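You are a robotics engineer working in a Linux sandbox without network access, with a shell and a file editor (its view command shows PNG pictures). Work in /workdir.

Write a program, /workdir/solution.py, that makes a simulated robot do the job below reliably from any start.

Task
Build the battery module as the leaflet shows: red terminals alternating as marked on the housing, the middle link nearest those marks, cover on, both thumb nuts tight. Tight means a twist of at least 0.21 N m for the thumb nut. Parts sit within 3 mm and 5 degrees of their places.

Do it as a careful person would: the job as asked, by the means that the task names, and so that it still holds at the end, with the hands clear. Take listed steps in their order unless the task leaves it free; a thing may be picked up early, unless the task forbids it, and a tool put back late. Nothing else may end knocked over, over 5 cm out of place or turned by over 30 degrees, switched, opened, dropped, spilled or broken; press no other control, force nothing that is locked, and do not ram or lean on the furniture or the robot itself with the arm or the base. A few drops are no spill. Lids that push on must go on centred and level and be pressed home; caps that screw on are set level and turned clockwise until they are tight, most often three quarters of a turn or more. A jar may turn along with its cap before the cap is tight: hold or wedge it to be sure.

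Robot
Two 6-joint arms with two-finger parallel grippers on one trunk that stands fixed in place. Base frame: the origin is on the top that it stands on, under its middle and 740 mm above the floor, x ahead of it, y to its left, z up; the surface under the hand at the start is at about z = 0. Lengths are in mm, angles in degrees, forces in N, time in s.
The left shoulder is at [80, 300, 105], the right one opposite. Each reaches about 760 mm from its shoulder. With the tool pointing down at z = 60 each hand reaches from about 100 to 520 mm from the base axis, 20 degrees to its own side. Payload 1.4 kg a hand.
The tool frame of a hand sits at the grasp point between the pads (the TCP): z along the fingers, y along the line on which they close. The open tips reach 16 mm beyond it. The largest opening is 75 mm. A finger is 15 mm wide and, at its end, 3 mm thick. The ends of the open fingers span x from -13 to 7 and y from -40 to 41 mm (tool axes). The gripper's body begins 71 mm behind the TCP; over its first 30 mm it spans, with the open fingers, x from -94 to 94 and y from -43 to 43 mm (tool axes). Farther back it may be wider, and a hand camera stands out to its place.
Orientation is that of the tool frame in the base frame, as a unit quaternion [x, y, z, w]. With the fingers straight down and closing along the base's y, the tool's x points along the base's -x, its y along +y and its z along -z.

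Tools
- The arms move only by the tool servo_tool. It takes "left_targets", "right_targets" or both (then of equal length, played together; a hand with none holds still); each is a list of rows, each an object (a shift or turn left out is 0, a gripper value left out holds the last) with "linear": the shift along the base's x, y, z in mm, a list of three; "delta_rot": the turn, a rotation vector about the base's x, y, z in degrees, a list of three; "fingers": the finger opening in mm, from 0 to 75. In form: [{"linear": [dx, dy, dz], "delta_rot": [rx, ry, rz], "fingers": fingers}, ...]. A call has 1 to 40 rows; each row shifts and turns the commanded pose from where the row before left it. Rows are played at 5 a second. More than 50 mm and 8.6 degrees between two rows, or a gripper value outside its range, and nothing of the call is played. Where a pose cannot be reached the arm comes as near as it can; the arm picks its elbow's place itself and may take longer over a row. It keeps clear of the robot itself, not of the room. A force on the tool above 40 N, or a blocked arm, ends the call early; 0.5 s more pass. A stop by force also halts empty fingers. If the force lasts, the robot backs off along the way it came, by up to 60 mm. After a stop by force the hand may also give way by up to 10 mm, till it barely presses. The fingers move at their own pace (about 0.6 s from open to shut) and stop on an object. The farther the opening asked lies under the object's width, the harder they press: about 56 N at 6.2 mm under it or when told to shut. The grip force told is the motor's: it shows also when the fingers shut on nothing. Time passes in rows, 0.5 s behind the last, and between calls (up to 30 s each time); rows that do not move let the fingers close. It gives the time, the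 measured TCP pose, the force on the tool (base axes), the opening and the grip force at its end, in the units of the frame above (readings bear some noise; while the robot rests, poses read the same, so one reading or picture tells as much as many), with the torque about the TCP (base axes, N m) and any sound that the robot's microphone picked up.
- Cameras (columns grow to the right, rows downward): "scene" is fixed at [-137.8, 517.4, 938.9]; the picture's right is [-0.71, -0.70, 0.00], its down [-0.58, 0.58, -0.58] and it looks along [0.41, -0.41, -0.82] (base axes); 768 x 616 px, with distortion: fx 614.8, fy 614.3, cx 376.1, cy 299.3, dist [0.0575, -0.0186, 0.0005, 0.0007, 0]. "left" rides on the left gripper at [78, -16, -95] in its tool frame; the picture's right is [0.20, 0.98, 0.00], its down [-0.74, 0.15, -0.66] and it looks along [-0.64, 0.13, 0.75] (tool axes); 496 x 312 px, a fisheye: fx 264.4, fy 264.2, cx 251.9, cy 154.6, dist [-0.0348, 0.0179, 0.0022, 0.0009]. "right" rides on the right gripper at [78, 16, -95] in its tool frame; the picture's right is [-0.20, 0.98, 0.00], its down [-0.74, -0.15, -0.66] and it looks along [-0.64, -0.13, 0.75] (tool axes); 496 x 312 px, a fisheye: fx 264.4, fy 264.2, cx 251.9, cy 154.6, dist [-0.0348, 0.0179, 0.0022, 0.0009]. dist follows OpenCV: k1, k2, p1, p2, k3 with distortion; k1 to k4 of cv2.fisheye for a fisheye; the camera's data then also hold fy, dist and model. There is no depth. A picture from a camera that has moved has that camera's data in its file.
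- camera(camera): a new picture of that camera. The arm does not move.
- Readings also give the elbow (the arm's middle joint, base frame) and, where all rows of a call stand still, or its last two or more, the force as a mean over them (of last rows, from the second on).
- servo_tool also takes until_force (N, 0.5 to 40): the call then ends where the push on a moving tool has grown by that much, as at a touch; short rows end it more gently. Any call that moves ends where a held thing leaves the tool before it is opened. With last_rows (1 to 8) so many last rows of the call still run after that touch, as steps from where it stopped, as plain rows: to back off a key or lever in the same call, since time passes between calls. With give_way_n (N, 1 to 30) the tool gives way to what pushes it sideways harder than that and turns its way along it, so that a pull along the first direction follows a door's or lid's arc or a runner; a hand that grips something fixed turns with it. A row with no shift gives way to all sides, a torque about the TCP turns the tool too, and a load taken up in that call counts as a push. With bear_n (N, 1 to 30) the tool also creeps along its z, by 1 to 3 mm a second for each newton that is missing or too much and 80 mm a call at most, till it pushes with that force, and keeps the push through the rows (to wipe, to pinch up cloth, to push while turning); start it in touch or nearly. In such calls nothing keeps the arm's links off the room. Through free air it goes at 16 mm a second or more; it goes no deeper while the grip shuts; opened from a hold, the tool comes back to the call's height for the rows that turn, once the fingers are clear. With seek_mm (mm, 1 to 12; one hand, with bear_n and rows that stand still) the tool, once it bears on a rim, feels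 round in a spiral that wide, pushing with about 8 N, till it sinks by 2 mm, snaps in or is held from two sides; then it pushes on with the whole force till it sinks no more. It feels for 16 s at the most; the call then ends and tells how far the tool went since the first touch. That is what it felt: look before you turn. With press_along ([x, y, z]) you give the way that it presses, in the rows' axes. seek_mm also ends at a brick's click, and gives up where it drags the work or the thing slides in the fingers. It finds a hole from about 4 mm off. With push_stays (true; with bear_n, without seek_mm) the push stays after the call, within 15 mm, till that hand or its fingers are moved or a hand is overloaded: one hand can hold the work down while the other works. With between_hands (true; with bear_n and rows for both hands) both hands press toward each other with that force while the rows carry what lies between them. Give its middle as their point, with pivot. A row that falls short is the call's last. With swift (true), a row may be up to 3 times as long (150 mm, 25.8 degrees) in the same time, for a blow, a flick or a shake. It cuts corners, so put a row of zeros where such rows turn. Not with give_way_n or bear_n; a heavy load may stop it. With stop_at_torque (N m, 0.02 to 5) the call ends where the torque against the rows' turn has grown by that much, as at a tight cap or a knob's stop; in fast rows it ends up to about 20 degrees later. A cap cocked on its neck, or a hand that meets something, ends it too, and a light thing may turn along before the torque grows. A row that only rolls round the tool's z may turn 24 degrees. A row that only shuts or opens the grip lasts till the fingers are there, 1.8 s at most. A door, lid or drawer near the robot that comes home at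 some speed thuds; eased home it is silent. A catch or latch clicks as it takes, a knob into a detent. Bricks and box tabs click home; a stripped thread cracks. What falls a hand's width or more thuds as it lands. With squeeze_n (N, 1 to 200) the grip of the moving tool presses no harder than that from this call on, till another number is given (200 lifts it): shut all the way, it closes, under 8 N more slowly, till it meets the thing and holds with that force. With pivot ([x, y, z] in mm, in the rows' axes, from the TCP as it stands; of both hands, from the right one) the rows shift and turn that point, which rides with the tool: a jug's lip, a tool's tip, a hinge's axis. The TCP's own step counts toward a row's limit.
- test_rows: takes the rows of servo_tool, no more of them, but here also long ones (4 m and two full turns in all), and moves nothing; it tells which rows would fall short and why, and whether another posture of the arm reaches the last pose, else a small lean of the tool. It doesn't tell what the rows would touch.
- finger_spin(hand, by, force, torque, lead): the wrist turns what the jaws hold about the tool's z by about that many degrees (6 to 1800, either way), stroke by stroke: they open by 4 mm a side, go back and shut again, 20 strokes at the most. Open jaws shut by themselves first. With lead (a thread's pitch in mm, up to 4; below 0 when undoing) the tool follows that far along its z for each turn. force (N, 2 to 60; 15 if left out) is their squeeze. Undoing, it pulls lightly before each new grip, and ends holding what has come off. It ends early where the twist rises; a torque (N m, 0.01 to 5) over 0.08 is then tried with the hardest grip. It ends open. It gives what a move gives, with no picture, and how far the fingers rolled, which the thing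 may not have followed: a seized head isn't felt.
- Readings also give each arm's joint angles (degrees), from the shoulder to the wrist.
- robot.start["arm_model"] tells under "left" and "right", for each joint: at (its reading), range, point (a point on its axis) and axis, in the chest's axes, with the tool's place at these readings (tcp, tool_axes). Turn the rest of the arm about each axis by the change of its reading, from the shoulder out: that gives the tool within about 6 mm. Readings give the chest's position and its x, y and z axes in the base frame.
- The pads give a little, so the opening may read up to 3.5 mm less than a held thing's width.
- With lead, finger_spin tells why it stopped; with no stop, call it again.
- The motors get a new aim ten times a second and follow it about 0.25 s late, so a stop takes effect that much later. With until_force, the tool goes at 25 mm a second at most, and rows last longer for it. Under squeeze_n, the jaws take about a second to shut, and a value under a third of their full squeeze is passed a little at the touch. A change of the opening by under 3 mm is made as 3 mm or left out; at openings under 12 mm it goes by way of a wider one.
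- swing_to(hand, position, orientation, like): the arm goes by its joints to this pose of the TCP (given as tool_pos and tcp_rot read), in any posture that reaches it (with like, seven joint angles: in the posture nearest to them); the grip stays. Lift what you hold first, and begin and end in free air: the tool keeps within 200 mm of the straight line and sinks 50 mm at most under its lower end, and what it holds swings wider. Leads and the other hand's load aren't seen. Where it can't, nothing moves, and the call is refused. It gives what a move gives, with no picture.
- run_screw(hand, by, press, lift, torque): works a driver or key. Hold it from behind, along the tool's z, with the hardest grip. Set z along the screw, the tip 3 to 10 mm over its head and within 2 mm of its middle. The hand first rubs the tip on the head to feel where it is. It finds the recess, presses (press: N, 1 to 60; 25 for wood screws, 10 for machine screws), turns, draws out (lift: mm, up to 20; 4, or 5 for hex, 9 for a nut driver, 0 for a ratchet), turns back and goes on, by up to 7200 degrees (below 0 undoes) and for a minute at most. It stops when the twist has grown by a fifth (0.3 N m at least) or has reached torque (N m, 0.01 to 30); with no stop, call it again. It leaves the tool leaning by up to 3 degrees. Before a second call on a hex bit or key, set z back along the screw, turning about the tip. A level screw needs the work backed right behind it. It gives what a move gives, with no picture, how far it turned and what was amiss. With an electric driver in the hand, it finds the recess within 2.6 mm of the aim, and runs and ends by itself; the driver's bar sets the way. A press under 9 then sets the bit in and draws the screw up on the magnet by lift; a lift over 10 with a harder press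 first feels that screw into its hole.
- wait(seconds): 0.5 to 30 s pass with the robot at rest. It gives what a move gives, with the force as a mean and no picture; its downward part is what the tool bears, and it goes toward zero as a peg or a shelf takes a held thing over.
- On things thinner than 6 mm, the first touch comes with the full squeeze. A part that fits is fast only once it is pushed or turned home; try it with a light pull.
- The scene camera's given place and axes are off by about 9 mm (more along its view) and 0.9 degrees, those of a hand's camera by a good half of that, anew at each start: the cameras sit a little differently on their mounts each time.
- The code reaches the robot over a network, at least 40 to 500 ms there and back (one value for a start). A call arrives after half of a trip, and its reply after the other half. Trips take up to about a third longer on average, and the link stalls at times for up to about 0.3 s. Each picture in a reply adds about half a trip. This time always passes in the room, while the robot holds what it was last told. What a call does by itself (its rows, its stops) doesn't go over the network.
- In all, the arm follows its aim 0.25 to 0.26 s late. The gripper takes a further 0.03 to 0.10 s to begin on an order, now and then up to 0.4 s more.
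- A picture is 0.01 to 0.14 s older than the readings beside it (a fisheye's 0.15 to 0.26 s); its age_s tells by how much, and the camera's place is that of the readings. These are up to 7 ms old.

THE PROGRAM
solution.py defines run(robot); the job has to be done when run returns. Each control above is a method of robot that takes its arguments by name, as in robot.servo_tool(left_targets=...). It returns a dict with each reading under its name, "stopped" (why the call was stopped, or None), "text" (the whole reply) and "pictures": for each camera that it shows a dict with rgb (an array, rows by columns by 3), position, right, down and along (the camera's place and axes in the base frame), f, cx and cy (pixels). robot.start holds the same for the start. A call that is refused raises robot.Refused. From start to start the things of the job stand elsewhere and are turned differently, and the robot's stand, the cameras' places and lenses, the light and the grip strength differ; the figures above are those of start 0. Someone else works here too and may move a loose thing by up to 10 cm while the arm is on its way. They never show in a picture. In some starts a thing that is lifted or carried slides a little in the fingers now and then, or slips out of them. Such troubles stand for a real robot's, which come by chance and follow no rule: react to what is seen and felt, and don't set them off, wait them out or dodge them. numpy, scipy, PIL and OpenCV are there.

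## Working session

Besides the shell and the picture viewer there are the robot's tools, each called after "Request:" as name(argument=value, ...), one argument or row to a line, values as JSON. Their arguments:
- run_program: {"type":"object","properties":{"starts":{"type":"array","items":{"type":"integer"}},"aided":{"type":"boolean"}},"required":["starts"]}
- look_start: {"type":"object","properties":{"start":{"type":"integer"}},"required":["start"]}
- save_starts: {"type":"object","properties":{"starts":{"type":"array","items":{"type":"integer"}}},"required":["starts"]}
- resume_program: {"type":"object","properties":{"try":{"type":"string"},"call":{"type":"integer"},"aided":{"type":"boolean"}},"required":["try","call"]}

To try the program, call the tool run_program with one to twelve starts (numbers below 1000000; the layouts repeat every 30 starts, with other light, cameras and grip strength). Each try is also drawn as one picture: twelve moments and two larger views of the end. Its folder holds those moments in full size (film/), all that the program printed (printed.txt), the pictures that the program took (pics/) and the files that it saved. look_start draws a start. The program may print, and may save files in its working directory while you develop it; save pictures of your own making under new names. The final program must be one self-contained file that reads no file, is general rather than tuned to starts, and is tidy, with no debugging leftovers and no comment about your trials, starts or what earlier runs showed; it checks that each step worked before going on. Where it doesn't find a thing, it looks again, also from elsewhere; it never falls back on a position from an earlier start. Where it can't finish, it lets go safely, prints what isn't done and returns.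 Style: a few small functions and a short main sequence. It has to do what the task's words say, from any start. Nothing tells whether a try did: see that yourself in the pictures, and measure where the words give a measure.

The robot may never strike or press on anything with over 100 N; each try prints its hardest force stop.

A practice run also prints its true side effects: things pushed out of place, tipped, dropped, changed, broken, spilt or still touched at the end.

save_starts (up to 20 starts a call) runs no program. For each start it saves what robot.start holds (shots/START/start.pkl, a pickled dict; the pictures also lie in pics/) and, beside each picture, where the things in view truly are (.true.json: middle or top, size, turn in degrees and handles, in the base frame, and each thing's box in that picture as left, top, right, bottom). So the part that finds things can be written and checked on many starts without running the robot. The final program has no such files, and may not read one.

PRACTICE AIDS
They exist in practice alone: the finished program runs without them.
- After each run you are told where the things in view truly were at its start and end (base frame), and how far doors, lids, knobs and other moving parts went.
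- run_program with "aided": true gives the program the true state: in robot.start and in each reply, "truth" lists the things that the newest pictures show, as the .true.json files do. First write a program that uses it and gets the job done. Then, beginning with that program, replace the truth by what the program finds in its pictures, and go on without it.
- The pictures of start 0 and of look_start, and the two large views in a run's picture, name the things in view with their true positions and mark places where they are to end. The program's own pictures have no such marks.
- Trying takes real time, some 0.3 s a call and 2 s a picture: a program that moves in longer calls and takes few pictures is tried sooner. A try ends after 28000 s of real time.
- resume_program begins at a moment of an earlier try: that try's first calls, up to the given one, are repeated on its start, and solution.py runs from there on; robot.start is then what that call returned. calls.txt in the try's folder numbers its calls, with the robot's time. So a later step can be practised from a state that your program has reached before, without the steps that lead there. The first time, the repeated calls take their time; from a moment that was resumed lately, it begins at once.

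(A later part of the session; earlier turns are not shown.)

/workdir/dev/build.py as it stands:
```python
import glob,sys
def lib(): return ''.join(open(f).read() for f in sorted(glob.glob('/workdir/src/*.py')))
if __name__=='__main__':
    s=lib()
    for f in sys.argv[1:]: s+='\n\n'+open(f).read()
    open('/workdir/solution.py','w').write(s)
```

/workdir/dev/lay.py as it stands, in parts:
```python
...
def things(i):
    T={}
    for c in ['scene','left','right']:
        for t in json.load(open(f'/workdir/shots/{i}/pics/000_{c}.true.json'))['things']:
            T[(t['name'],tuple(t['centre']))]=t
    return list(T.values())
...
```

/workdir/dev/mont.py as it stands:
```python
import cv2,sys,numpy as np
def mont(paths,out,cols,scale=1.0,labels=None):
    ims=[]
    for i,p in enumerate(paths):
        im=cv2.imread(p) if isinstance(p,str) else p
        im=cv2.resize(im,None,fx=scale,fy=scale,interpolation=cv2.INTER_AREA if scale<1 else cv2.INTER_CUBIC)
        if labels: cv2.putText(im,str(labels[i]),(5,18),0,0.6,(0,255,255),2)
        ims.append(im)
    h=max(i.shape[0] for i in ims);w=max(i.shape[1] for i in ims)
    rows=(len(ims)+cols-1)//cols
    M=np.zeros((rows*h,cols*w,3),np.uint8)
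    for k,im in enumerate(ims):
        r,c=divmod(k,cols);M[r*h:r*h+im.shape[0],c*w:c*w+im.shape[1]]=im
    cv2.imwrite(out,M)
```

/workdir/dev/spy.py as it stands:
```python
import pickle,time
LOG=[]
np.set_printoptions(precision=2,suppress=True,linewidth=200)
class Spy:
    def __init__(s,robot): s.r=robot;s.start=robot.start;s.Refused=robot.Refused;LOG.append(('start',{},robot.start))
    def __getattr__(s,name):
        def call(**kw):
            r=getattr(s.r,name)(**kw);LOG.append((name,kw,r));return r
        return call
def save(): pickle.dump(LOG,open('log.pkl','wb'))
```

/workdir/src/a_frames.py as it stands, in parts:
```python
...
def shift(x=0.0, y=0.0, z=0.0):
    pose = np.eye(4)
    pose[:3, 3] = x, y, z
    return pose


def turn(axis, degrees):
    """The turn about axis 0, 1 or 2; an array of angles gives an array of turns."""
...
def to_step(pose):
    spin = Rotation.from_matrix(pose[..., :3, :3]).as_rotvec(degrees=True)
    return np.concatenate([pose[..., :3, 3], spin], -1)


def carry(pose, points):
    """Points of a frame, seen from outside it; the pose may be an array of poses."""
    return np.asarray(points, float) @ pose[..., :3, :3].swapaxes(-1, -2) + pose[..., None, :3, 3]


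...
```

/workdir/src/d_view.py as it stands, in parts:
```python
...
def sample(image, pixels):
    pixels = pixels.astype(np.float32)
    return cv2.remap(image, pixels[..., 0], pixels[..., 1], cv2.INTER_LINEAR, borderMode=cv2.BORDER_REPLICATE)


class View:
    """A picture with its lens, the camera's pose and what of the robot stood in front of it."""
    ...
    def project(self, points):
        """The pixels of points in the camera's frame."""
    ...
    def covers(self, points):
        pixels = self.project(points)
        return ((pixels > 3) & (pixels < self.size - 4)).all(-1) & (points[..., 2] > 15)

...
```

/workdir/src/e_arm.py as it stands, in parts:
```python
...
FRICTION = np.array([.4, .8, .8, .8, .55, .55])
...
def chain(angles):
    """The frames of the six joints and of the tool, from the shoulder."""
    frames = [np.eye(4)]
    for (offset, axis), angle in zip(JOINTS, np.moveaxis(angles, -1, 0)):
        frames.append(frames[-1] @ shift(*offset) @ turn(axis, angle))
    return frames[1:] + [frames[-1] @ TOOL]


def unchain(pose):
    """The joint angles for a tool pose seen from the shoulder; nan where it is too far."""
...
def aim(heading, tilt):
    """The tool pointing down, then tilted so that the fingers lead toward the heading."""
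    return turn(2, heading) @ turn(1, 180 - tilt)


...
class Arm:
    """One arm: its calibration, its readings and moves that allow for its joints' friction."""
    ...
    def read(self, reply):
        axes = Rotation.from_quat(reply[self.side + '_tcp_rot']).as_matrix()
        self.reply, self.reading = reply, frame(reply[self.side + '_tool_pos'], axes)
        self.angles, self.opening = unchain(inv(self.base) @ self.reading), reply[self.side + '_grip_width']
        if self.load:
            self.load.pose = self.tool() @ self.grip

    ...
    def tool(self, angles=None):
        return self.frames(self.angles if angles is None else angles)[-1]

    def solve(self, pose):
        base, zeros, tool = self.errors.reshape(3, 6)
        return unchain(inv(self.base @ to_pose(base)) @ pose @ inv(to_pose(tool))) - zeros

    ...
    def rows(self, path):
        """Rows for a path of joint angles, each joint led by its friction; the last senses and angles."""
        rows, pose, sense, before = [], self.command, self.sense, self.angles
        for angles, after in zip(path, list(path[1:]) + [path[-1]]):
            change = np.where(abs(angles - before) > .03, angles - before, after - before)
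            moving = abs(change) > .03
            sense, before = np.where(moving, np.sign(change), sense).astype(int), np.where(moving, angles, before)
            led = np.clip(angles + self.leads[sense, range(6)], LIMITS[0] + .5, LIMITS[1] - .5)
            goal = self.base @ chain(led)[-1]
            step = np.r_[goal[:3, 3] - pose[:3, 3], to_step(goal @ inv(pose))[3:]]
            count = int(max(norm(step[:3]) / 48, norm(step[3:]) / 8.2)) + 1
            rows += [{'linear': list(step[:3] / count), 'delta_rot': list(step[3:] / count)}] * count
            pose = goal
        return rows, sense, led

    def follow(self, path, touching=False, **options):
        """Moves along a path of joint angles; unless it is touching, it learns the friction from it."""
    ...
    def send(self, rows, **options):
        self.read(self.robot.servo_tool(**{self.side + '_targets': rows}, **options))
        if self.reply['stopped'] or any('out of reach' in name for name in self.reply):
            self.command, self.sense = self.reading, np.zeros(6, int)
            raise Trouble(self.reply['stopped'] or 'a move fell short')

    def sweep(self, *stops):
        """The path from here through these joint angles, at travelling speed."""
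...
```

View /workdir/runs/007_start20/film.png

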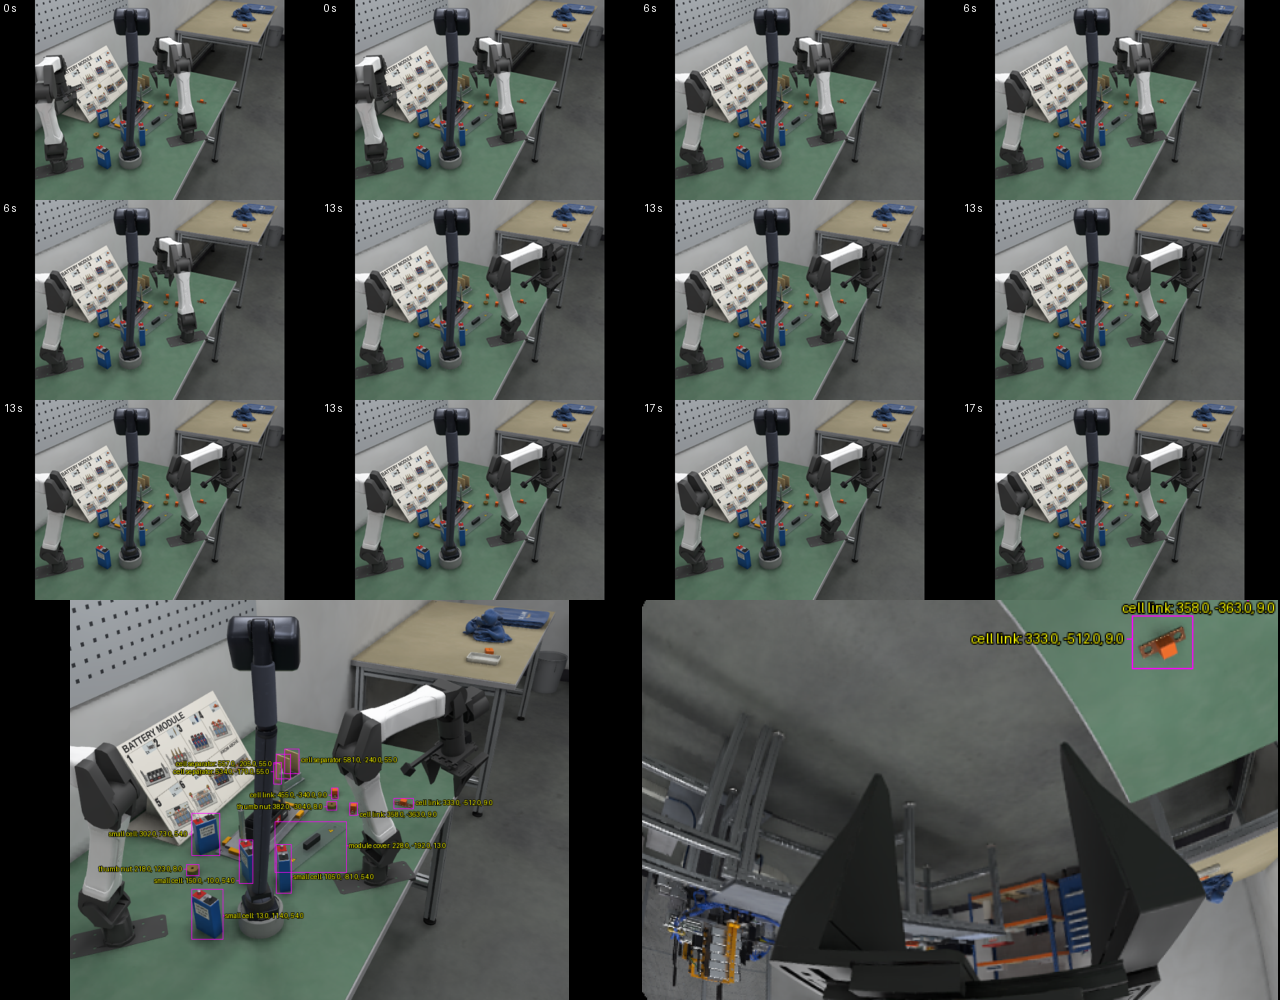

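```bash
cd /workdir; cat runs/007_start20/calls.txt | cut -c1-250; python3 -c "
import pickle
L=pickle.load(open('runs/007_start20/log.pkl','rb'))
for n,k,r in L[1:]: print(n,r['text'][:700] if n=='servo_tool' else '')
" | tail -30
```

```text
1 6.5 s servo_tool
2 13.2 s servo_tool
3 13.3 s camera
4 14.9 s servo_tool
5 15.1 s camera
6 17.2 s servo_tool
right_tool_pos: [122.2, -480.6, 196.5]
right_tcp_rot: [0.568, 0.813, -0.082, 0.102]
right_contact_force: [1.1, 1.8, -2.1]
right_moment: [0.02, 0.09, -0.05]
right_grip_width: 74.9
right_grasp_force: 0.0
right_joint angles: [-70.1, -19.0, 0.0, 102.9, 81.1, 91.0, -0.3]
right_elbow: [38.0, -238.0, 355.0]
left joints allow a turn about the tool's z of: [130.0, -130.0]
chest position: [0.1, 0.0, 1
camera 
servo_tool clock: 17.2
left_tool_pos: [170.6, 463.5, 199.7]
left_tcp_rot: [-0.47, 0.873, 0.054, 0.116]
left_contact_force: [0.7, -2.3, -0.5]
left_moment: [-0.01, -0.01, -0.05]
left_grip_width: 74.9
left_grasp_force: 0.0
left_joint angles: [-56.7, -17.2, 0.0, 101.0, 81.5, 89.1, 0.0]
left_elbow: [28.0, 252.0, 357.1]
right_tool_pos: [122.5, -480.4, 196.5]
right_tcp_rot: [0.568, 0.813, -0.081, 0.101]
right_contact_force: [-0.6, -0.2, -0.2]
right_moment: [-0.03, 0.01, -0.02]
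right_grip_width: 74.9
right_grasp_force: 0.1
right_joint angles: [-70.0, -19.0, 0.0, 102.9, 81.1, 90.9, -0.2]
right_elbow: [38.0, -238.0, 355.0]
left joints allow a turn about the tool's z of: [130.0, -130.0]
the left forearm leant on 
```

```bash
cd /workdir; python3 -c "
import pickle
L=pickle.load(open('runs/007_start20/log.pkl','rb'))
print(L[-1][2]['text'][600:]); print(L[-1][2].keys())
print(L[0][2]['text'][:3000])
"; cd dev; cat > t8.py <<'E'
from fing import *
from lay import things
ims=[]
for i in range(30):
    h=[t for t in things(i) if 'housing' in t['name']][0];H=shift(*h['centre'][:2])@turn(2,h['yaw'])
    s=pickle.load(open(f'../shots/{i}/start.pkl','rb'));v=View(s['pictures']['scene'])
    X,Y=np.meshgrid(np.arange(-900,900,5.),np.arange(600,-600,-5.))
    P=carry(inv(v.pose)@H,np.stack([X,Y,0*X],-1).reshape(-1,3)).reshape(X.shape+(3,))
    im=(np.clip(sample(v.image,v.project(P))*v.covers(P)[...,None],0,1)[...,::-1]*255).astype(np.uint8).copy()
    for y in(400,): cv2.line(im,(0,(600-y)//5),(360,(600-y)//5),(255,0,255),1)
    for y in (300,-300):
        b=carry(inv(H),[(60,y,0)])[0];cv2.circle(im,(int((b[0]+900)/5),int((600-b[1])/5)),5,(0,0,255),-1)
    ims.append(im)
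mont(ims,'a.png',5,1,list(range(30)))
E
python3 t8.py
```

```text
0, 355.0]
left joints allow a turn about the tool's z of: [130.0, -130.0]
the left forearm leant on something, up to 14 N
chest position: [0.1, 0.0, 105.0]
chest axes: [[1.0, 0.0, 0.0], [0.0, 1.0, 0.0], [0.0, 0.0, 1.0]]
stops so far: 1
stopped in row 7 (left hand): the arm was blocked; the commanded pose is now the measured one
dict_keys(['stopped', 'text', 'clock', 'left_tool_pos', 'left_tcp_rot', 'left_contact_force', 'left_moment', 'left_grip_width', 'left_grasp_force', 'left_joint angles', 'left_elbow', 'right_tool_pos', 'right_tcp_rot', 'right_contact_force', 'right_moment', 'right_grip_width', 'right_grasp_force', 'right_joint angles', 'right_elbow', "left joints allow a turn about the tool's z of", 'the left forearm leant on something, up to 14 N', 'chest position', 'chest axes', 'stops so far', 'stopped in row 7 (left hand)', 'pictures'])
clock: 0.0
left_tool_pos: [299.6, 243.0, 133.8]
left_tcp_rot: [0.002, 1.0, -0.004, -0.005]
left_contact_force: [0.7, -0.2, 0.2]
left_moment: [0.01, 0.0, 0.03]
left_grip_width: 74.9
left_grasp_force: 0.2
left_joint angles: [11.1, 4.1, 0.0, 98.4, 77.9, 89.4, 10.9]
left_elbow: [97.9, 292.0, 368.1]
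right_tool_pos: [397.0, -294.9, 125.7]
right_tcp_rot: [0.003, 1.0, 0.004, -0.01]
right_contact_force: [0.5, 0.7, 0.2]
right_moment: [-0.01, 0.0, -0.02]
right_grip_width: 74.9
right_grasp_force: 0.0
right_joint angles: [0.5, 25.7, 0.0, 73.0, 82.4, 89.5, 0.7]
right_elbow: [194.9, -299.0, 342.9]
chest position: [0.1, 0.0, 105.0]
chest axes: [[1.0, 0.0, 0.0], [0.0, 1.0, 0.0], [0.0, 0.0, 1.0]]
```

View /workdir/dev/a.png

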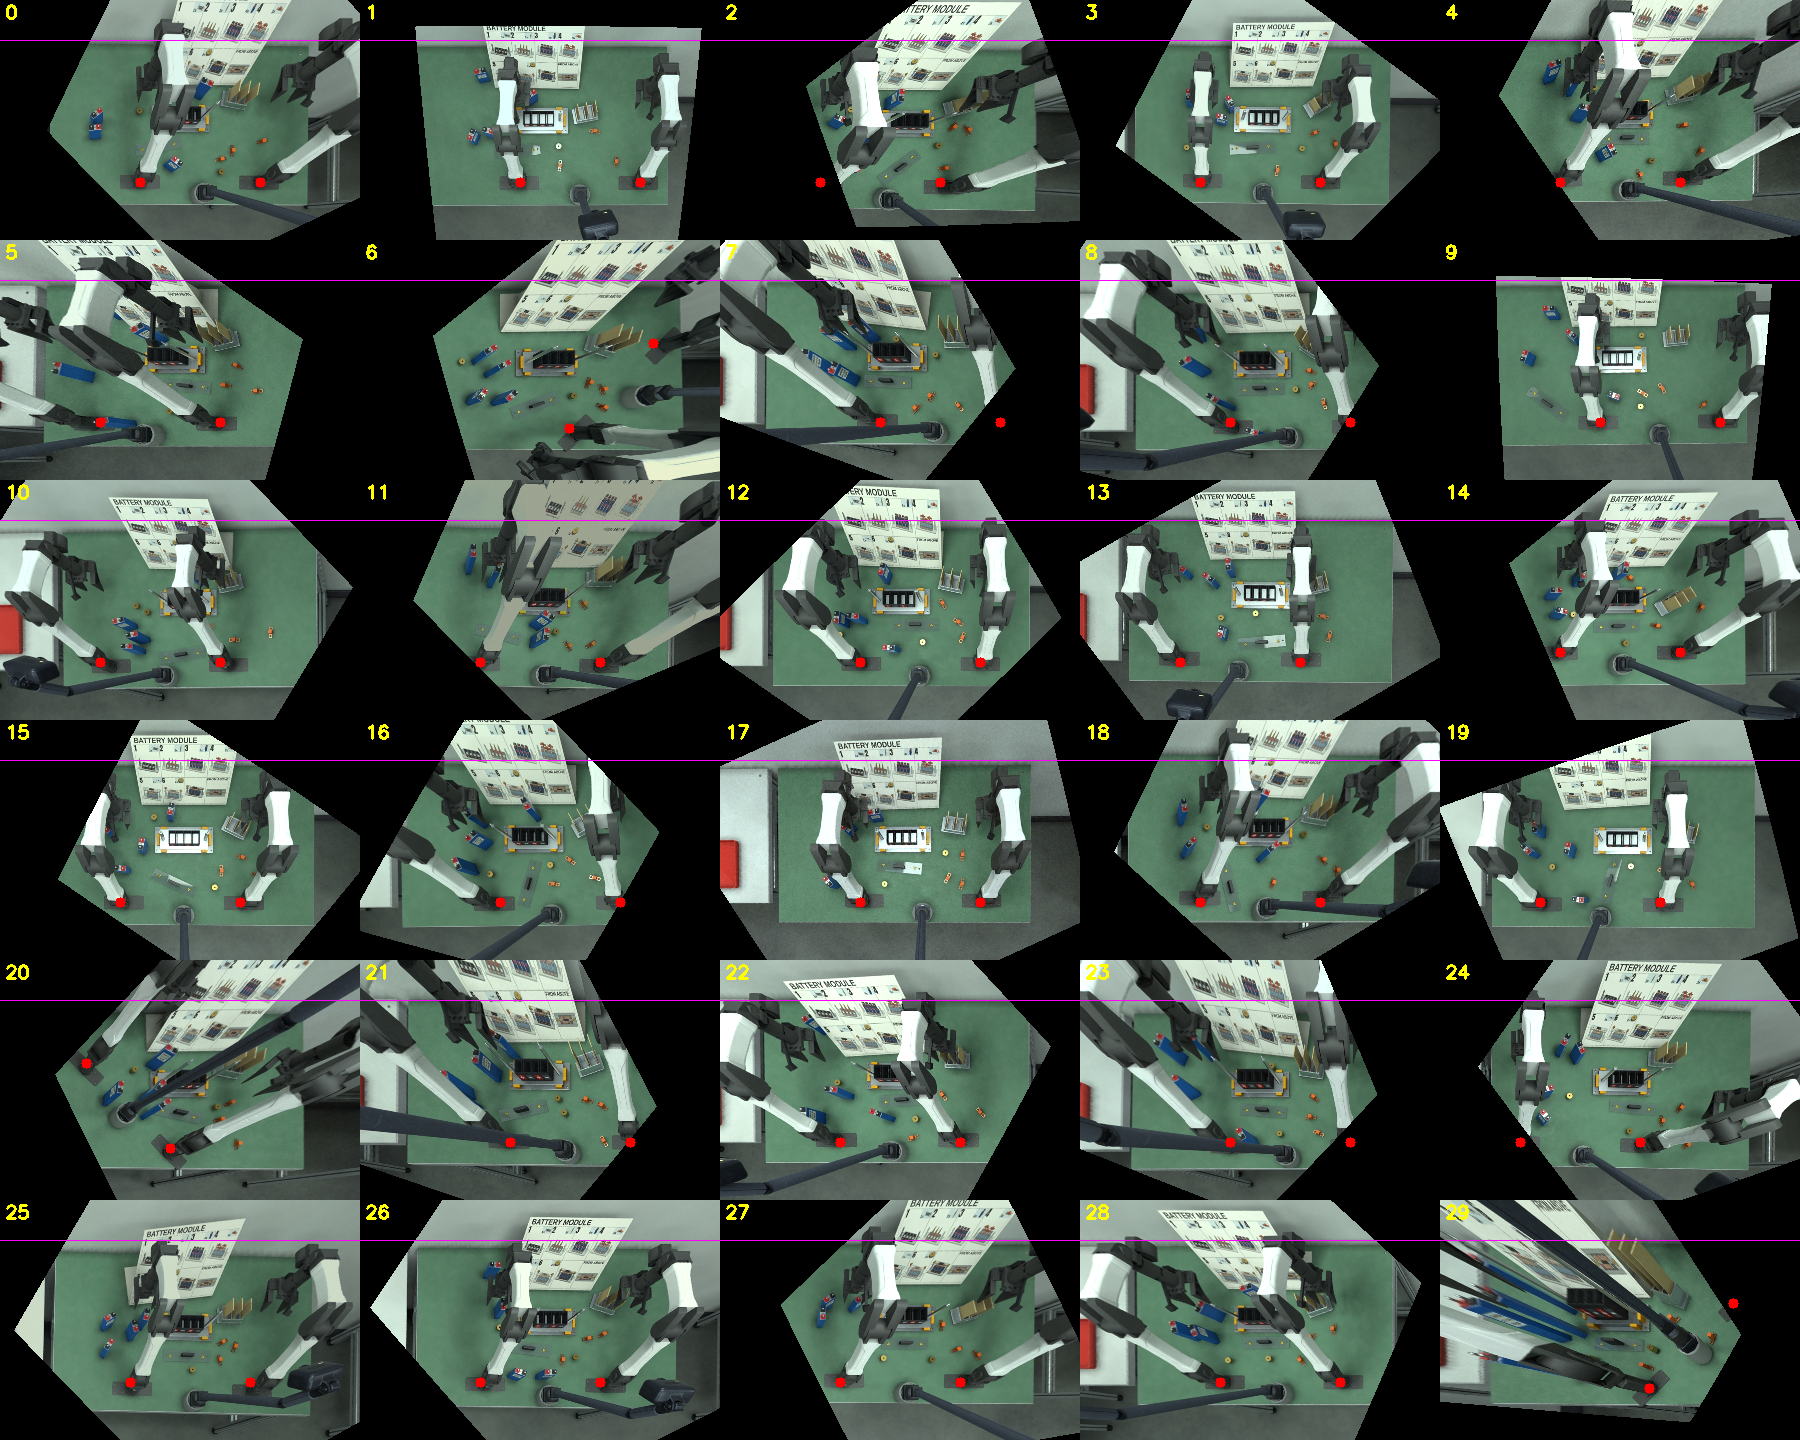

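```bash
cd /workdir/dev; cat > t9.py <<'E'
import build;exec(build.lib())
import pickle,sys
np.set_printoptions(precision=2,suppress=True,linewidth=220,sign='+',floatmode='fixed')
def replay(path):
    L=pickle.load(open(path,'rb'))
    class R: start=L[0][2]
    A={s:Arm(R,s) for s in('left','right')}
    for n,k,r in L[1:]:
        if n!='servo_tool': continue
        for s,a in A.items():
            if s+'_targets' in k:
                c0=unchain(inv(a.base)@a.command);q0=a.angles
                for row in k[s+'_targets']:
                    T=a.command.copy();T[:3,3]+=row.get('linear',(0,0,0));T[:3,:3]=Rotation.from_rotvec(row.get('delta_rot',(0,0,0)),degrees=True).as_matrix()@T[:3,:3];a.command=T
                a.read(r);c=unchain(inv(a.base)@a.command)
                yield s,len(k[s+'_targets']),c0,q0,c,a.angles
if __name__=='__main__':
  for s,n,c0,q0,c,q in replay('../runs/007_start9/log.pkl'):
    print(s[0],'%2d'%n,'dcmd',np.clip(c-c0,-9,9),'moved',np.clip(q-q0,-9,9),'lead',c-q)
E
python3 t9.py
```

```text
l 30 dcmd [+9.00 -9.00 +9.00 +3.32 -1.13 +1.44] moved [+9.00 -9.00 +9.00 +2.62 -1.55 +1.27] lead [+0.52 -0.52 +0.64 +0.70 +0.42 +0.17]
r 30 dcmd [-9.00 -9.00 +9.00 -0.93 +1.25 -1.30] moved [-9.00 -9.00 +9.00 -0.51 +1.40 -1.33] lead [-0.54 -0.12 +0.28 -0.41 -0.15 +0.04]
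l  4 dcmd [+0.10 +1.72 -1.67 -1.65 +1.54 -1.27] moved [+0.32 +0.80 +0.06 -0.34 +1.31 -0.52] lead [+0.29 +0.40 -1.09 -0.61 +0.64 -0.59]
l 14 dcmd [-9.00 -1.74 -0.18 +1.67 -0.92 +1.03] moved [-9.00 -0.90 -0.42 +0.64 +0.33 +0.01] lead [-0.39 -0.44 -0.85 +0.42 -0.60 +0.43]
l  3 dcmd [+0.80 +1.36 -0.57 +0.36 +0.15 +0.03] moved [+0.24 +0.23 -0.17 -0.07 -0.08 +0.03] lead [+0.17 +0.70 -1.24 +0.85 -0.37 +0.43]
l  3 dcmd [-0.84 +0.02 -0.28 +0.28 +0.88 +0.02] moved [-0.29 -0.00 -0.30 +0.23 +0.20 -0.09] lead [-0.38 +0.72 -1.22 +0.90 +0.31 +0.55]
l  3 dcmd [+0.73 -0.00 -0.04 +0.10 -0.92 -0.00] moved [+0.31 +0.19 -0.18 +0.31 -0.12 +0.10] lead [+0.05 +0.53 -1.09 +0.68 -0.50 +0.45]
l 12 dcmd [-9.00 -1.07 +2.47 -2.27 -0.67 +0.09] moved [-9.00 -0.15 +0.85 -0.98 -0.47 -0.06] lead [-0.38 -0.39 +0.54 -0.61 -0.70 +0.60]
l  3 dcmd [+0.60 +1.25 -1.87 +1.49 +0.06 +0.05] moved [+0.27 +0.20 -0.19 +0.12 -0.02 +0.27] lead [-0.04 +0.65 -1.14 +0.75 -0.62 +0.38]
l  3 dcmd [-0.62 -1.20 -0.02 -0.01 +0.91 -1.12] moved [-0.48 -0.04 -0.38 +0.38 +0.11 -0.38] lead [-0.18 -0.50 -0.78 +0.35 +0.18 -0.35]
l  3 dcmd [+0.61 -0.04 +1.66 -1.39 -0.94 +1.06] moved [+0.39 -0.14 +0.33 -0.39 -0.08 +0.17] lead [+0.05 -0.40 +0.55 -0.65 -0.68 +0.53]
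l 12 dcmd [-9.00 +1.19 +0.24 -0.01 -0.21 +0.09] moved [-9.00 +0.46 +0.16 -0.16 -0.45 +0.06] lead [-0.21 +0.33 +0.63 -0.50 -0.45 +0.56]
l 14 dcmd [+9.00 +1.21 -2.99 +6.51 +9.00 +9.00] moved [+9.00 +1.29 -1.69 +5.47 +9.00 +9.00] lead [+0.29 +0.25 -0.67 +0.53 +0.73 +0.70]
l 17 dcmd [+9.00 -2.55 +3.24 -6.60 -9.00 -9.00] moved [+9.00 -1.87 +1.88 -5.31 -9.00 -9.00] lead [+0.30 -0.43 +0.70 -0.76 -0.53 -0.84]
r  4 dcmd [-0.11 +1.90 -1.83 +1.77 -1.42 +1.36] moved [-0.32 +1.34 -0.41 +0.73 -0.91 +0.66] lead [-0.33 +0.44 -1.14 +0.63 -0.66 +0.74]
r 14 dcmd [+9.00 -1.66 -0.09 -1.62 +0.95 -0.93] moved [+9.00 -0.75 -0.12 -0.54 -0.38 +0.09] lead [+0.44 -0.46 -1.11 -0.45 +0.66 -0.28]
r  3 dcmd [+0.09 -0.54 +2.20 -0.27 -0.09 +1.05] moved [+0.09 -0.37 +0.51 -0.14 +0.04 +0.20] lead [+0.44 -0.63 +0.59 -0.58 +0.53 +0.57]
r  3 dcmd [+0.00 -0.12 +0.19 -0.08 +0.00 -0.97] moved [+0.28 -0.05 +0.05 -0.13 +0.12 -0.08] lead [+0.16 -0.70 +0.73 -0.52 +0.41 -0.32]
r  3 dcmd [-0.80 -0.08 +0.16 +1.33 -0.99 -0.03] moved [-0.28 -0.37 +0.54 -0.03 -0.14 -0.04] lead [-0.35 -0.41 +0.35 +0.84 -0.44 -0.31]
r 12 dcmd [+9.00 +1.92 -2.50 +0.49 +1.54 -0.25] moved [+9.00 +1.11 -1.49 +1.06 +0.46 -0.37] lead [+0.24 +0.39 -0.67 +0.26 +0.64 -0.19]
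r  3 dcmd [+0.06 +0.43 -0.63 +0.28 -0.02 -0.01] moved [+0.17 +0.43 -0.65 +0.24 +0.14 +0.04] lead [+0.13 +0.39 -0.65 +0.30 +0.49 -0.24]
r  3 dcmd [-0.72 -1.03 +1.39 -1.16 -1.02 -0.00] moved [-0.29 -0.16 +0.10 -0.19 -0.10 +0.07] lead [-0.31 -0.48 +0.65 -0.67 -0.43 -0.31]
r  3 dcmd [+0.79 +1.04 +0.00 +1.15 -0.03 +0.00] moved [+0.35 +0.13 +0.02 +0.09 -0.01 -0.10] lead [+0.13 +0.43 +0.63 +0.40 -0.45 -0.20]
r 11 dcmd [+9.00 -1.58 +0.96 -1.77 +1.12 +0.97] moved [+9.00 -0.81 +1.14 -0.97 +0.07 +0.14] lead [+0.50 -0.34 +0.44 -0.40 +0.60 +0.62]
r 13 dcmd [-9.00 +2.53 -2.76 +6.30 -9.00 -9.00] moved [-9.00 +1.90 -1.38 +5.37 -9.00 -9.00] lead [-0.58 +0.28 -0.94 +0.53 -0.94 -0.58]
r 17 dcmd [-9.00 -2.49 +2.52 -6.08 +9.00 +9.00] moved [-9.00 -1.90 +1.34 -5.19 +9.00 +9.00] lead [-0.41 -0.31 +0.23 -0.36 +0.57 +0.60]
```

```bash
cd /workdir/dev; cat > x2.py <<'E'
def run(robot):
    robot=Spy(robot);t0=time.time();rng=np.random.default_rng(0)
    a=Arm(robot,'left')
    def raw(qs,still=1):
        rows=[]
        for q in qs:
            g=a.base@chain(q)[-1];st=np.r_[g[:3,3]-a.command[:3,3],to_step(g@inv(a.command))[3:]];a.command=g
            rows.append({'linear':list(st[:3]),'delta_rot':list(st[3:])})
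        a.send(rows+[{}]*still)
    try:
        print(robot.start['pictures']['left']['right'],robot.start['pictures']['left']['position'])
        a.follow(a.sweep(a.angles-(0,15,0,0,0,0)))
        q0=a.solve(shift(430,200,190)@aim(0,30));a.follow(a.sweep(q0))
        for s in (1,-1):
            S=s*np.array([1,1,-1,1,1,1])
            raw([q0-S*x for x in (1,2,3,3)]);raw([q0-S*x for x in (2,1,.5,0)]);c=a.reply['clock']
            for w in (0,.5,.5,1,2,5):
                if w: a.read(robot.wait(seconds=w))
                print('creep %.1f'%(a.reply['clock']-c),q0-a.angles,a.reply['left_joint angles'],a.reply['left_contact_force'])
        # small steps
        q=q0.copy()
        for d in [.15]*14+[-.15]*16:
            q=q+d*np.array([1,1,-1,1,1,1]);raw([q],2);print('step',round(q[0]-q0[0],2),a.angles-q0)
        # dither
        for per in (1,2):
          for k in range(5):
            q=q0+rng.uniform(-2,2,6);amp=np.linspace(1.6,.5,24//per)[:,None]*FRICTION
            raw([q+x*(-1)**i for i,x in enumerate(amp) for _ in range(per)]+[q]);print('dither',per,a.angles-q,to_step(inv(a.tool(q))@a.tool()))
    finally:
        save();print('real',time.time()-t0)
E
python3 build.py spy.py x2.py
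```

```text
(no output)
```

Request:
run_program(
  starts=[13],
)

```text
start 13: the program crashed; ended at 79 s after 48 calls; force stops 0; side effects: none; picture: runs/008_start13/film.png
truly, at the start (base frame, mm): small cell middle [486.0, 40.0, 54.0], turned 96.0 degrees; small cell middle [426.0, 130.0, 54.0], turned 147.0 degrees; small cell middle [179.0, 72.0, 54.0], turned -103.0 degrees; small cell middle [469.0, 260.0, 54.0], turned -32.0 degrees; cell separator middle [409.0, -328.0, 55.0], turned -76.0 degrees; cell link middle [254.0, -326.0, 9.0], turned 103.0 degrees; cell separator middle [419.0, -369.0, 55.0], turned -76.0 degrees; cell link middle [272.0, -406.0, 9.0], turned -103.0 degrees; cell separator middle [430.0, -409.0, 55.0], turned -76.0 degrees; cell link middle [175.0, -437.0, 9.0], turned 166.0 degrees; module cover middle [143.0, -107.0, 13.0], turned -84.0 degrees; thumb nut middle [260.0, 92.0, 8.0], turned -93.0 degrees; thumb nut middle [282.0, -76.0, 8.0], turned 178.0 degrees; slotted holder middle [419.0, -369.0, 17.0], turned -76.0 degrees; module housing middle [373.0, -100.0, 77.0], turned -90.0 degrees; leaflet middle [647.0, -59.0, 133.0], turned -89.0 degrees
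truly, at the end (base frame, mm): small cell middle [486.0, 40.0, 54.0], turned 96.0 degrees; small cell middle [426.0, 130.0, 54.0], turned 147.0 degrees; small cell middle [179.0, 72.0, 54.0], turned -103.0 degrees; small cell middle [469.0, 260.0, 54.0], turned -32.0 degrees; cell separator middle [409.0, -328.0, 55.0], turned -76.0 degrees; cell link middle [254.0, -326.0, 9.0], turned 103.0 degrees; cell separator middle [419.0, -369.0, 55.0], turned -76.0 degrees; cell link middle [272.0, -406.0, 9.0], turned -103.0 degrees; cell separator middle [430.0, -409.0, 55.0], turned -76.0 degrees; cell link middle [175.0, -437.0, 9.0], turned 166.0 degrees; module cover middle [143.0, -107.0, 13.0], turned -84.0 degrees; thumb nut middle [260.0, 92.0, 8.0], turned -93.0 degrees; thumb nut middle [282.0, -76.0, 8.0], turned 178.0 degrees; slotted holder middle [419.0, -369.0, 17.0], turned -76.0 degrees; module housing middle [373.0, -100.0, 77.0], turned -90.0 degrees; leaflet middle [647.0, -59.0, 133.0], turned -89.0 degrees
 0.78]
step 0.75 [ 0.75  1.21 -0.57  0.6   0.87  0.67]
step 0.9 [ 0.75  1.21 -0.57  0.6   0.87  0.67]
step 1.05 [ 0.79  1.19 -0.46  0.5   0.89  0.71]
step 1.2 [ 0.82  1.2  -0.47  0.49  0.91  0.74]
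step 1.35 [ 0.84  1.2  -0.49  0.52  0.89  0.64]
step 1.5 [ 1.08  1.12 -0.48  0.9   1.14  1.03]
step 1.65 [ 1.26  1.16 -0.59  0.95  1.22  1.19]
step 1.8 [ 1.36  1.18 -0.62  0.94  1.27  1.29]
step 1.95 [ 1.61  1.27 -0.89  1.28  1.6   1.69]
step 2.1 [ 1.74  1.26 -1.09  1.48  1.63  1.69]
step 1.95 [ 1.72  1.3  -1.16  1.51  1.62  1.66]
step 1.8 [ 1.72  1.21 -1.05  1.37  1.62  1.79]
step 1.65 [ 1.62  1.28 -1.2   1.5   1.44  1.62]
step 1.5 [ 1.53  1.34 -1.27  1.52  1.43  1.64]
step 1.35 [ 1.46  1.35 -1.31  1.55  1.39  1.58]
step 1.2 [ 1.32  1.23 -1.19  1.45  1.33  1.58]
step 1.05 [ 1.3   1.21 -1.14  1.42  1.32  1.56]
step 0.9 [ 1.31  1.21 -1.13  1.4   1.38  1.32]
step 0.75 [ 1.31  1.17 -1.09  1.37  1.49  1.3 ]
step 0.6 [ 1.01  1.3  -1.31  1.35  1.37  1.27]
step 0.45 [ 0.94  1.23 -1.01  1.03  1.26  1.  ]
step 0.3 [ 0.9   1.22 -1.    1.04  1.24  0.97]
step 0.15 [ 0.87  1.23 -1.02  1.04  1.23  0.94]
step 0.0 [ 0.45  1.22 -0.82  0.64  0.59  0.58]
step -0.15 [ 0.4   1.12 -0.52  0.48  0.57  0.53]
step -0.3 [0.22 0.87 0.01 0.09 0.43 0.28]
dither 1 [ 0.06  0.63  0.53 -0.04 -0.05 -0.03] [ 4.13  0.77  5.91 -0.34  1.08  0.06]
real 42.16044807434082
Traceback (most recent call last):
  File "solution.py", line 591, in run
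    raw([q+x*(-1)**i for i,x in enumerate(amp) for _ in range(per)]+[q]);print('dither',per,a.angles-q,to_step(inv(a.tool(q))@a.tool()))
    ~~~^^^^^^^^^^^^^^^^^^^^^^^^^^^^^^^^^^^^^^^^^^^^^^^^^^^^^^^^^^^^^^^^^
  File "solution.py", line 572, in raw
    a.send(rows+[{}]*still)
    ~~~~~~^^^^^^^^^^^^^^^^^
  File "solution.py", line 516, in send
    self.read(self.robot.servo_tool(**{self.side + '_targets': rows}, **options))
              ~~~~~~~~~~~~~~~~~~~~~^^^^^^^^^^^^^^^^^^^^^^^^^^^^^^^^^^^^^^^^^^^^^
  File "solution.py", line 559, in call
    r=getattr(s.r,name)(**kw);LOG.append((name,kw,r));return r
Refused: row 1 steps farther than a row can; nothing moved
```

```bash
cd /workdir; cat runs/008_start13/printed.txt
```

```text
[-0.2   0.98 -0.01] [319.6 277.9 211.7]
creep 0.0 [ 0.43  0.82 -1.07  0.68  0.72  0.33] [17.5, 7.4, 0.0, 84.2, 59.1, 99.1, 15.3] [-7.7, 1.4, -5.0]
creep 1.1 [ 0.43  0.81 -1.04  0.66  0.72  0.33] [17.5, 7.4, 0.0, 84.1, 59.1, 99.1, 15.2] [-7.8, 1.3, -6.8]
creep 2.3 [ 0.43  0.79 -0.99  0.63  0.71  0.32] [17.5, 7.4, 0.0, 84.1, 59.1, 99.1, 15.2] [-7.7, 0.9, -4.9]
creep 3.9 [ 0.43  0.9  -1.14  0.81  0.75  0.3 ] [17.5, 7.4, 0.0, 84.1, 59.1, 99.1, 15.2] [-6.3, 1.5, -4.7]
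creep 6.6 [ 0.42  0.85 -1.03  0.76  0.74  0.29] [17.5, 7.4, 0.0, 84.0, 59.1, 99.1, 15.2] [-6.8, 1.5, -5.2]
creep 12.2 [ 0.29  0.78 -0.87  0.71  0.57  0.2 ] [17.4, 7.5, 0.0, 83.9, 59.1, 99.1, 15.2] [-6.8, 1.9, -4.0]
creep 0.0 [-0.54 -1.49  0.99 -0.85 -0.83 -0.58] [16.6, 9.7, 0.0, 82.1, 60.6, 97.6, 14.3] [7.0, -1.2, 4.0]
creep 1.1 [-0.54 -1.49  0.99 -0.86 -0.8  -0.47] [16.6, 9.7, 0.0, 82.2, 60.6, 97.7, 14.3] [7.7, -0.6, 4.2]
creep 2.3 [-0.52 -1.48  0.97 -0.86 -0.79 -0.45] [16.6, 9.6, 0.0, 82.2, 60.6, 97.7, 14.3] [7.1, -1.2, 4.7]
creep 3.9 [-0.5  -1.46  0.92 -0.83 -0.81 -0.55] [16.6, 9.6, 0.0, 82.2, 60.6, 97.7, 14.3] [6.8, -0.9, 4.4]
creep 6.6 [-0.48 -1.44  0.91 -0.83 -0.8  -0.53] [16.6, 9.6, 0.0, 82.2, 60.6, 97.7, 14.4] [7.3, -1.3, 3.5]
creep 12.2 [-0.45 -1.33  0.78 -0.81 -0.79 -0.51] [16.7, 9.6, 0.0, 82.3, 60.6, 97.7, 14.4] [6.6, -1.1, 3.8]
step 0.15 [ 0.43  1.32 -0.76  0.81  0.78  0.49]
step 0.3 [ 0.45  1.3  -0.76  0.71  0.76  0.52]
step 0.45 [ 0.48  1.28 -0.71  0.68  0.78  0.55]
step 0.6 [ 0.77  1.18 -0.51  0.53  1.02  0.78]
step 0.75 [ 0.75  1.21 -0.57  0.6   0.87  0.67]
step 0.9 [ 0.75  1.21 -0.57  0.6   0.87  0.67]
step 1.05 [ 0.79  1.19 -0.46  0.5   0.89  0.71]
step 1.2 [ 0.82  1.2  -0.47  0.49  0.91  0.74]
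step 1.35 [ 0.84  1.2  -0.49  0.52  0.89  0.64]
step 1.5 [ 1.08  1.12 -0.48  0.9   1.14  1.03]
step 1.65 [ 1.26  1.16 -0.59  0.95  1.22  1.19]
step 1.8 [ 1.36  1.18 -0.62  0.94  1.27  1.29]
step 1.95 [ 1.61  1.27 -0.89  1.28  1.6   1.69]
step 2.1 [ 1.74  1.26 -1.09  1.48  1.63  1.69]
step 1.95 [ 1.72  1.3  -1.16  1.51  1.62  1.66]
step 1.8 [ 1.72  1.21 -1.05  1.37  1.62  1.79]
step 1.65 [ 1.62  1.28 -1.2   1.5   1.44  1.62]
step 1.5 [ 1.53  1.34 -1.27  1.52  1.43  1.64]
step 1.35 [ 1.46  1.35 -1.31  1.55  1.39  1.58]
step 1.2 [ 1.32  1.23 -1.19  1.45  1.33  1.58]
step 1.05 [ 1.3   1.21 -1.14  1.42  1.32  1.56]
step 0.9 [ 1.31  1.21 -1.13  1.4   1.38  1.32]
step 0.75 [ 1.31  1.17 -1.09  1.37  1.49  1.3 ]
step 0.6 [ 1.01  1.3  -1.31  1.35  1.37  1.27]
step 0.45 [ 0.94  1.23 -1.01  1.03  1.26  1.  ]
step 0.3 [ 0.9   1.22 -1.    1.04  1.24  0.97]
step 0.15 [ 0.87  1.23 -1.02  1.04  1.23  0.94]
step 0.0 [ 0.45  1.22 -0.82  0.64  0.59  0.58]
step -0.15 [ 0.4   1.12 -0.52  0.48  0.57  0.53]
step -0.3 [0.22 0.87 0.01 0.09 0.43 0.28]
dither 1 [ 0.06  0.63  0.53 -0.04 -0.05 -0.03] [ 4.13  0.77  5.91 -0.34  1.08  0.06]
real 42.16044807434082
Traceback (most recent call last):
  File "solution.py", line 591, in run
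    raw([q+x*(-1)**i for i,x in enumerate(amp) for _ in range(per)]+[q]);print('dither',per,a.angles-q,to_step(inv(a.tool(q))@a.tool()))
    ~~~^^^^^^^^^^^^^^^^^^^^^^^^^^^^^^^^^^^^^^^^^^^^^^^^^^^^^^^^^^^^^^^^^
  File "solution.py", line 572, in raw
    a.send(rows+[{}]*still)
    ~~~~~~^^^^^^^^^^^^^^^^^
  File "solution.py", line 516, in send
    self.read(self.robot.servo_tool(**{self.side + '_targets': rows}, **options))
              ~~~~~~~~~~~~~~~~~~~~~^^^^^^^^^^^^^^^^^^^^^^^^^^^^^^^^^^^^^^^^^^^^^
  File "solution.py", line 559, in call
    r=getattr(s.r,name)(**kw);LOG.append((name,kw,r));return r
Refused: row 1 steps farther than a row can; nothing moved
```

```bash
cd /workdir/dev; cat > t10.py <<'E'
from t9 import *
L=pickle.load(open('../runs/008_start13/log.pkl','rb'))
rs=[r for n,k,r in L if n=='servo_tool']
def fr(j,s=1): return np.array([-s*j[0],j[1],j[3],j[4],-s*(j[5]-90),-s*j[6]])
for (s,n,c0,q0,c,q),r in zip(replay('../runs/008_start13/log.pkl'),rs):
    j=fr(r['left_joint angles']);print(n,'lead',c-j,'j',j,r['left_tool_pos'],r['left_contact_force'],r['clock'])
E
python3 t10.py
```

```text
7 lead [+0.07 -0.67 +0.03 -0.17 +0.10 +0.06] j [ -0.70 +10.20 +75.70 +79.80  +0.60  -0.80] [383.4, 293.4, 198.2] [7.2, 0.1, 4.5] 2.0
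8 lead [-0.50 -1.43 +0.80 -0.76 -0.91 -0.67] j [-17.00  +9.00 +83.00 +59.80  -8.10 -14.80] [431.2, 199.4, 185.2] [8.1, -1.8, 4.4] 4.3
5 lead [-0.40 -1.13 +0.70 -0.66 -0.76 -0.62] j [-19.70  +6.40 +85.30 +57.50 -10.70 -17.30] [426.3, 187.7, 192.2] [7.6, -1.8, 4.1] 5.9
5 lead [+0.40 +0.87 -1.20 +0.74 +0.64 +0.38] j [-17.50  +7.40 +84.20 +59.10  -9.10 -15.30] [428.1, 199.5, 190.2] [-7.7, 1.4, -5.0] 7.6
5 lead [+0.10 +0.97 -1.00 +0.74 +0.34 +0.28] j [-14.20 +10.30 +81.00 +62.10  -5.80 -12.20] [432.5, 213.1, 185.0] [-8.0, 0.3, -5.2] 21.4
5 lead [-0.50 -1.43 +0.90 -0.76 -0.86 -0.62] j [-16.60  +9.70 +82.10 +60.60  -7.60 -14.30] [432.0, 201.1, 184.8] [7.0, -1.2, 4.0] 23.1
3 lead [-0.25 -1.08 +0.55 -0.61 -0.61 -0.37] j [-16.70  +9.50 +82.30 +60.60  -7.70 -14.40] [431.1, 200.7, 184.7] [6.2, -1.4, 3.1] 36.6
3 lead [-0.20 -0.93 +0.30 -0.36 -0.46 -0.22] j [-16.60  +9.50 +82.40 +60.50  -7.70 -14.40] [431.5, 200.8, 184.9] [7.4, -1.1, 4.3] 37.8
3 lead [-0.05 -0.78 +0.15 -0.21 -0.31 -0.17] j [-16.60  +9.50 +82.40 +60.50  -7.70 -14.30] [431.5, 201.0, 184.8] [5.2, -1.9, 2.8] 39.1
3 lead [-0.10 -0.63 +0.00 +0.04 -0.26 -0.02] j [-16.40  +9.50 +82.40 +60.40  -7.60 -14.30] [431.7, 202.4, 184.5] [1.3, -1.8, 0.3] 40.3
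3 lead [+0.05 -0.48 -0.15 +0.19 -0.11 +0.13] j [-16.40  +9.50 +82.40 +60.40  -7.60 -14.30] [431.7, 202.6, 184.6] [2.7, -2.0, 1.9] 41.6
3 lead [+0.20 -0.33 -0.30 +0.34 +0.04 +0.28] j [-16.40  +9.50 +82.40 +60.40  -7.60 -14.30] [431.7, 202.6, 184.6] [2.5, -1.4, 2.1] 42.8
3 lead [+0.25 -0.18 -0.45 +0.49 +0.19 +0.43] j [-16.30  +9.50 +82.40 +60.40  -7.60 -14.30] [431.8, 202.8, 184.2] [-2.1, 0.0, -2.6] 44.1
3 lead [+0.40 -0.03 -0.60 +0.64 +0.34 +0.48] j [-16.30  +9.50 +82.40 +60.40  -7.60 -14.20] [431.9, 203.0, 184.2] [-2.6, -1.0, -2.9] 45.3
3 lead [+0.55 +0.12 -0.75 +0.79 +0.49 +0.63] j [-16.30  +9.50 +82.40 +60.40  -7.60 -14.20] [431.9, 203.1, 184.3] [-2.4, 0.1, -3.1] 46.6
3 lead [+0.40 +0.27 -0.90 +0.44 +0.34 +0.48] j [-16.00  +9.50 +82.40 +60.90  -7.30 -13.90] [430.5, 204.7, 184.2] [-4.5, 0.8, -4.5] 47.8
3 lead [+0.45 +0.42 -0.95 +0.59 +0.39 +0.43] j [-15.90  +9.50 +82.30 +60.90  -7.20 -13.70] [430.9, 205.7, 184.5] [-4.3, 1.2, -4.3] 49.1
3 lead [+0.40 +0.57 -1.10 +0.74 +0.54 +0.48] j [-15.70  +9.50 +82.30 +60.90  -7.20 -13.60] [431.2, 206.3, 184.5] [-2.8, 0.0, -3.1] 50.4
3 lead [+0.35 +0.72 -1.05 +0.69 +0.39 +0.23] j [-15.50  +9.50 +82.10 +61.10  -6.90 -13.20] [431.0, 207.4, 185.0] [-6.1, -0.3, -5.2] 51.6
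3 lead [+0.40 +0.87 -1.10 +0.64 +0.54 +0.38] j [-15.40  +9.50 +82.00 +61.30  -6.90 -13.20] [431.0, 208.2, 185.9] [-6.0, 1.0, -4.2] 52.9
3 lead [+0.25 +0.72 -0.85 +0.49 +0.39 +0.33] j [-15.40  +9.50 +81.90 +61.30  -6.90 -13.30] [431.1, 208.0, 186.0] [-6.3, 1.2, -5.1] 54.1
3 lead [+0.10 +0.47 -0.70 +0.34 +0.24 +0.18] j [-15.40  +9.60 +81.90 +61.30  -6.90 -13.30] [431.2, 208.1, 186.1] [-5.4, 1.6, -4.0] 55.4
3 lead [+0.05 +0.32 -0.55 +0.19 +0.19 +0.03] j [-15.50  +9.60 +81.90 +61.30  -7.00 -13.30] [431.2, 207.8, 186.4] [-4.2, 1.1, -2.9] 56.6
3 lead [-0.00 +0.17 -0.30 +0.04 +0.04 -0.12] j [-15.60  +9.60 +81.80 +61.30  -7.00 -13.30] [431.3, 207.2, 186.4] [-2.9, 0.9, -2.8] 57.9
3 lead [-0.05 +0.02 -0.15 -0.11 -0.11 -0.27] j [-15.70  +9.60 +81.80 +61.30  -7.00 -13.30] [431.2, 206.8, 186.5] [-3.1, 0.8, -2.4] 59.1
3 lead [-0.20 -0.03 +0.00 -0.26 -0.26 -0.42] j [-15.70  +9.50 +81.80 +61.30  -7.00 -13.30] [430.9, 206.1, 186.7] [4.7, -1.3, 3.0] 60.4
3 lead [-0.35 -0.18 +0.15 -0.41 -0.41 -0.57] j [-15.70  +9.50 +81.80 +61.30  -7.00 -13.30] [430.8, 206.0, 186.6] [2.7, -0.4, 2.6] 61.8
3 lead [-0.40 -0.33 +0.30 -0.56 -0.46 -0.42] j [-15.80  +9.50 +81.80 +61.30  -7.10 -13.60] [430.8, 205.7, 186.6] [1.3, -0.5, 1.3] 63.0
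3 lead [-0.55 -0.48 +0.45 -0.71 -0.61 -0.47] j [-15.80  +9.50 +81.80 +61.30  -7.10 -13.70] [430.7, 205.4, 186.6] [2.7, -0.1, 1.8] 64.3
3 lead [-0.40 -0.63 +0.60 -0.66 -0.76 -0.62] j [-16.10  +9.50 +81.80 +61.10  -7.10 -13.70] [431.2, 203.5, 187.1] [5.3, -0.2, 3.8] 65.5
3 lead [-0.45 -0.78 +0.55 -0.51 -0.81 -0.57] j [-16.20  +9.50 +82.00 +60.80  -7.20 -13.90] [431.4, 203.1, 186.3] [7.0, -0.6, 4.4] 66.8
3 lead [-0.60 -0.93 +0.70 -0.66 -0.86 -0.62] j [-16.20  +9.50 +82.00 +60.80  -7.30 -14.00] [431.3, 202.9, 186.3] [4.6, -0.4, 3.3] 68.0
3 lead [-0.65 -1.08 +0.85 -0.81 -1.01 -0.77] j [-16.30  +9.50 +82.00 +60.80  -7.30 -14.00] [431.3, 202.7, 186.3] [3.6, 0.7, 2.5] 69.2
3 lead [-0.40 -1.23 +0.80 -0.56 -0.56 -0.62] j [-16.70  +9.50 +82.20 +60.40  -7.90 -14.30] [432.0, 201.2, 185.9] [6.6, -0.6, 5.2] 70.5
3 lead [-0.55 -1.38 +0.75 -0.71 -0.71 -0.67] j [-16.70  +9.50 +82.40 +60.40  -7.90 -14.40] [431.5, 201.0, 185.1] [7.9, -1.1, 5.0] 71.7
3 lead [-0.50 -1.13 +0.30 -0.36 -0.66 -0.62] j [-16.90  +9.10 +83.00 +59.90  -8.10 -14.60] [430.9, 200.2, 184.2] [8.2, -1.4, 4.6] 73.0
26 lead [-0.06 -0.65 -0.54 +0.01 +0.10 +0.03] j [-16.50  +8.00 +81.70 +57.90  -7.30 -13.30] [441.0, 198.6, 202.1] [2.8, -0.3, 0.1] 78.8
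```

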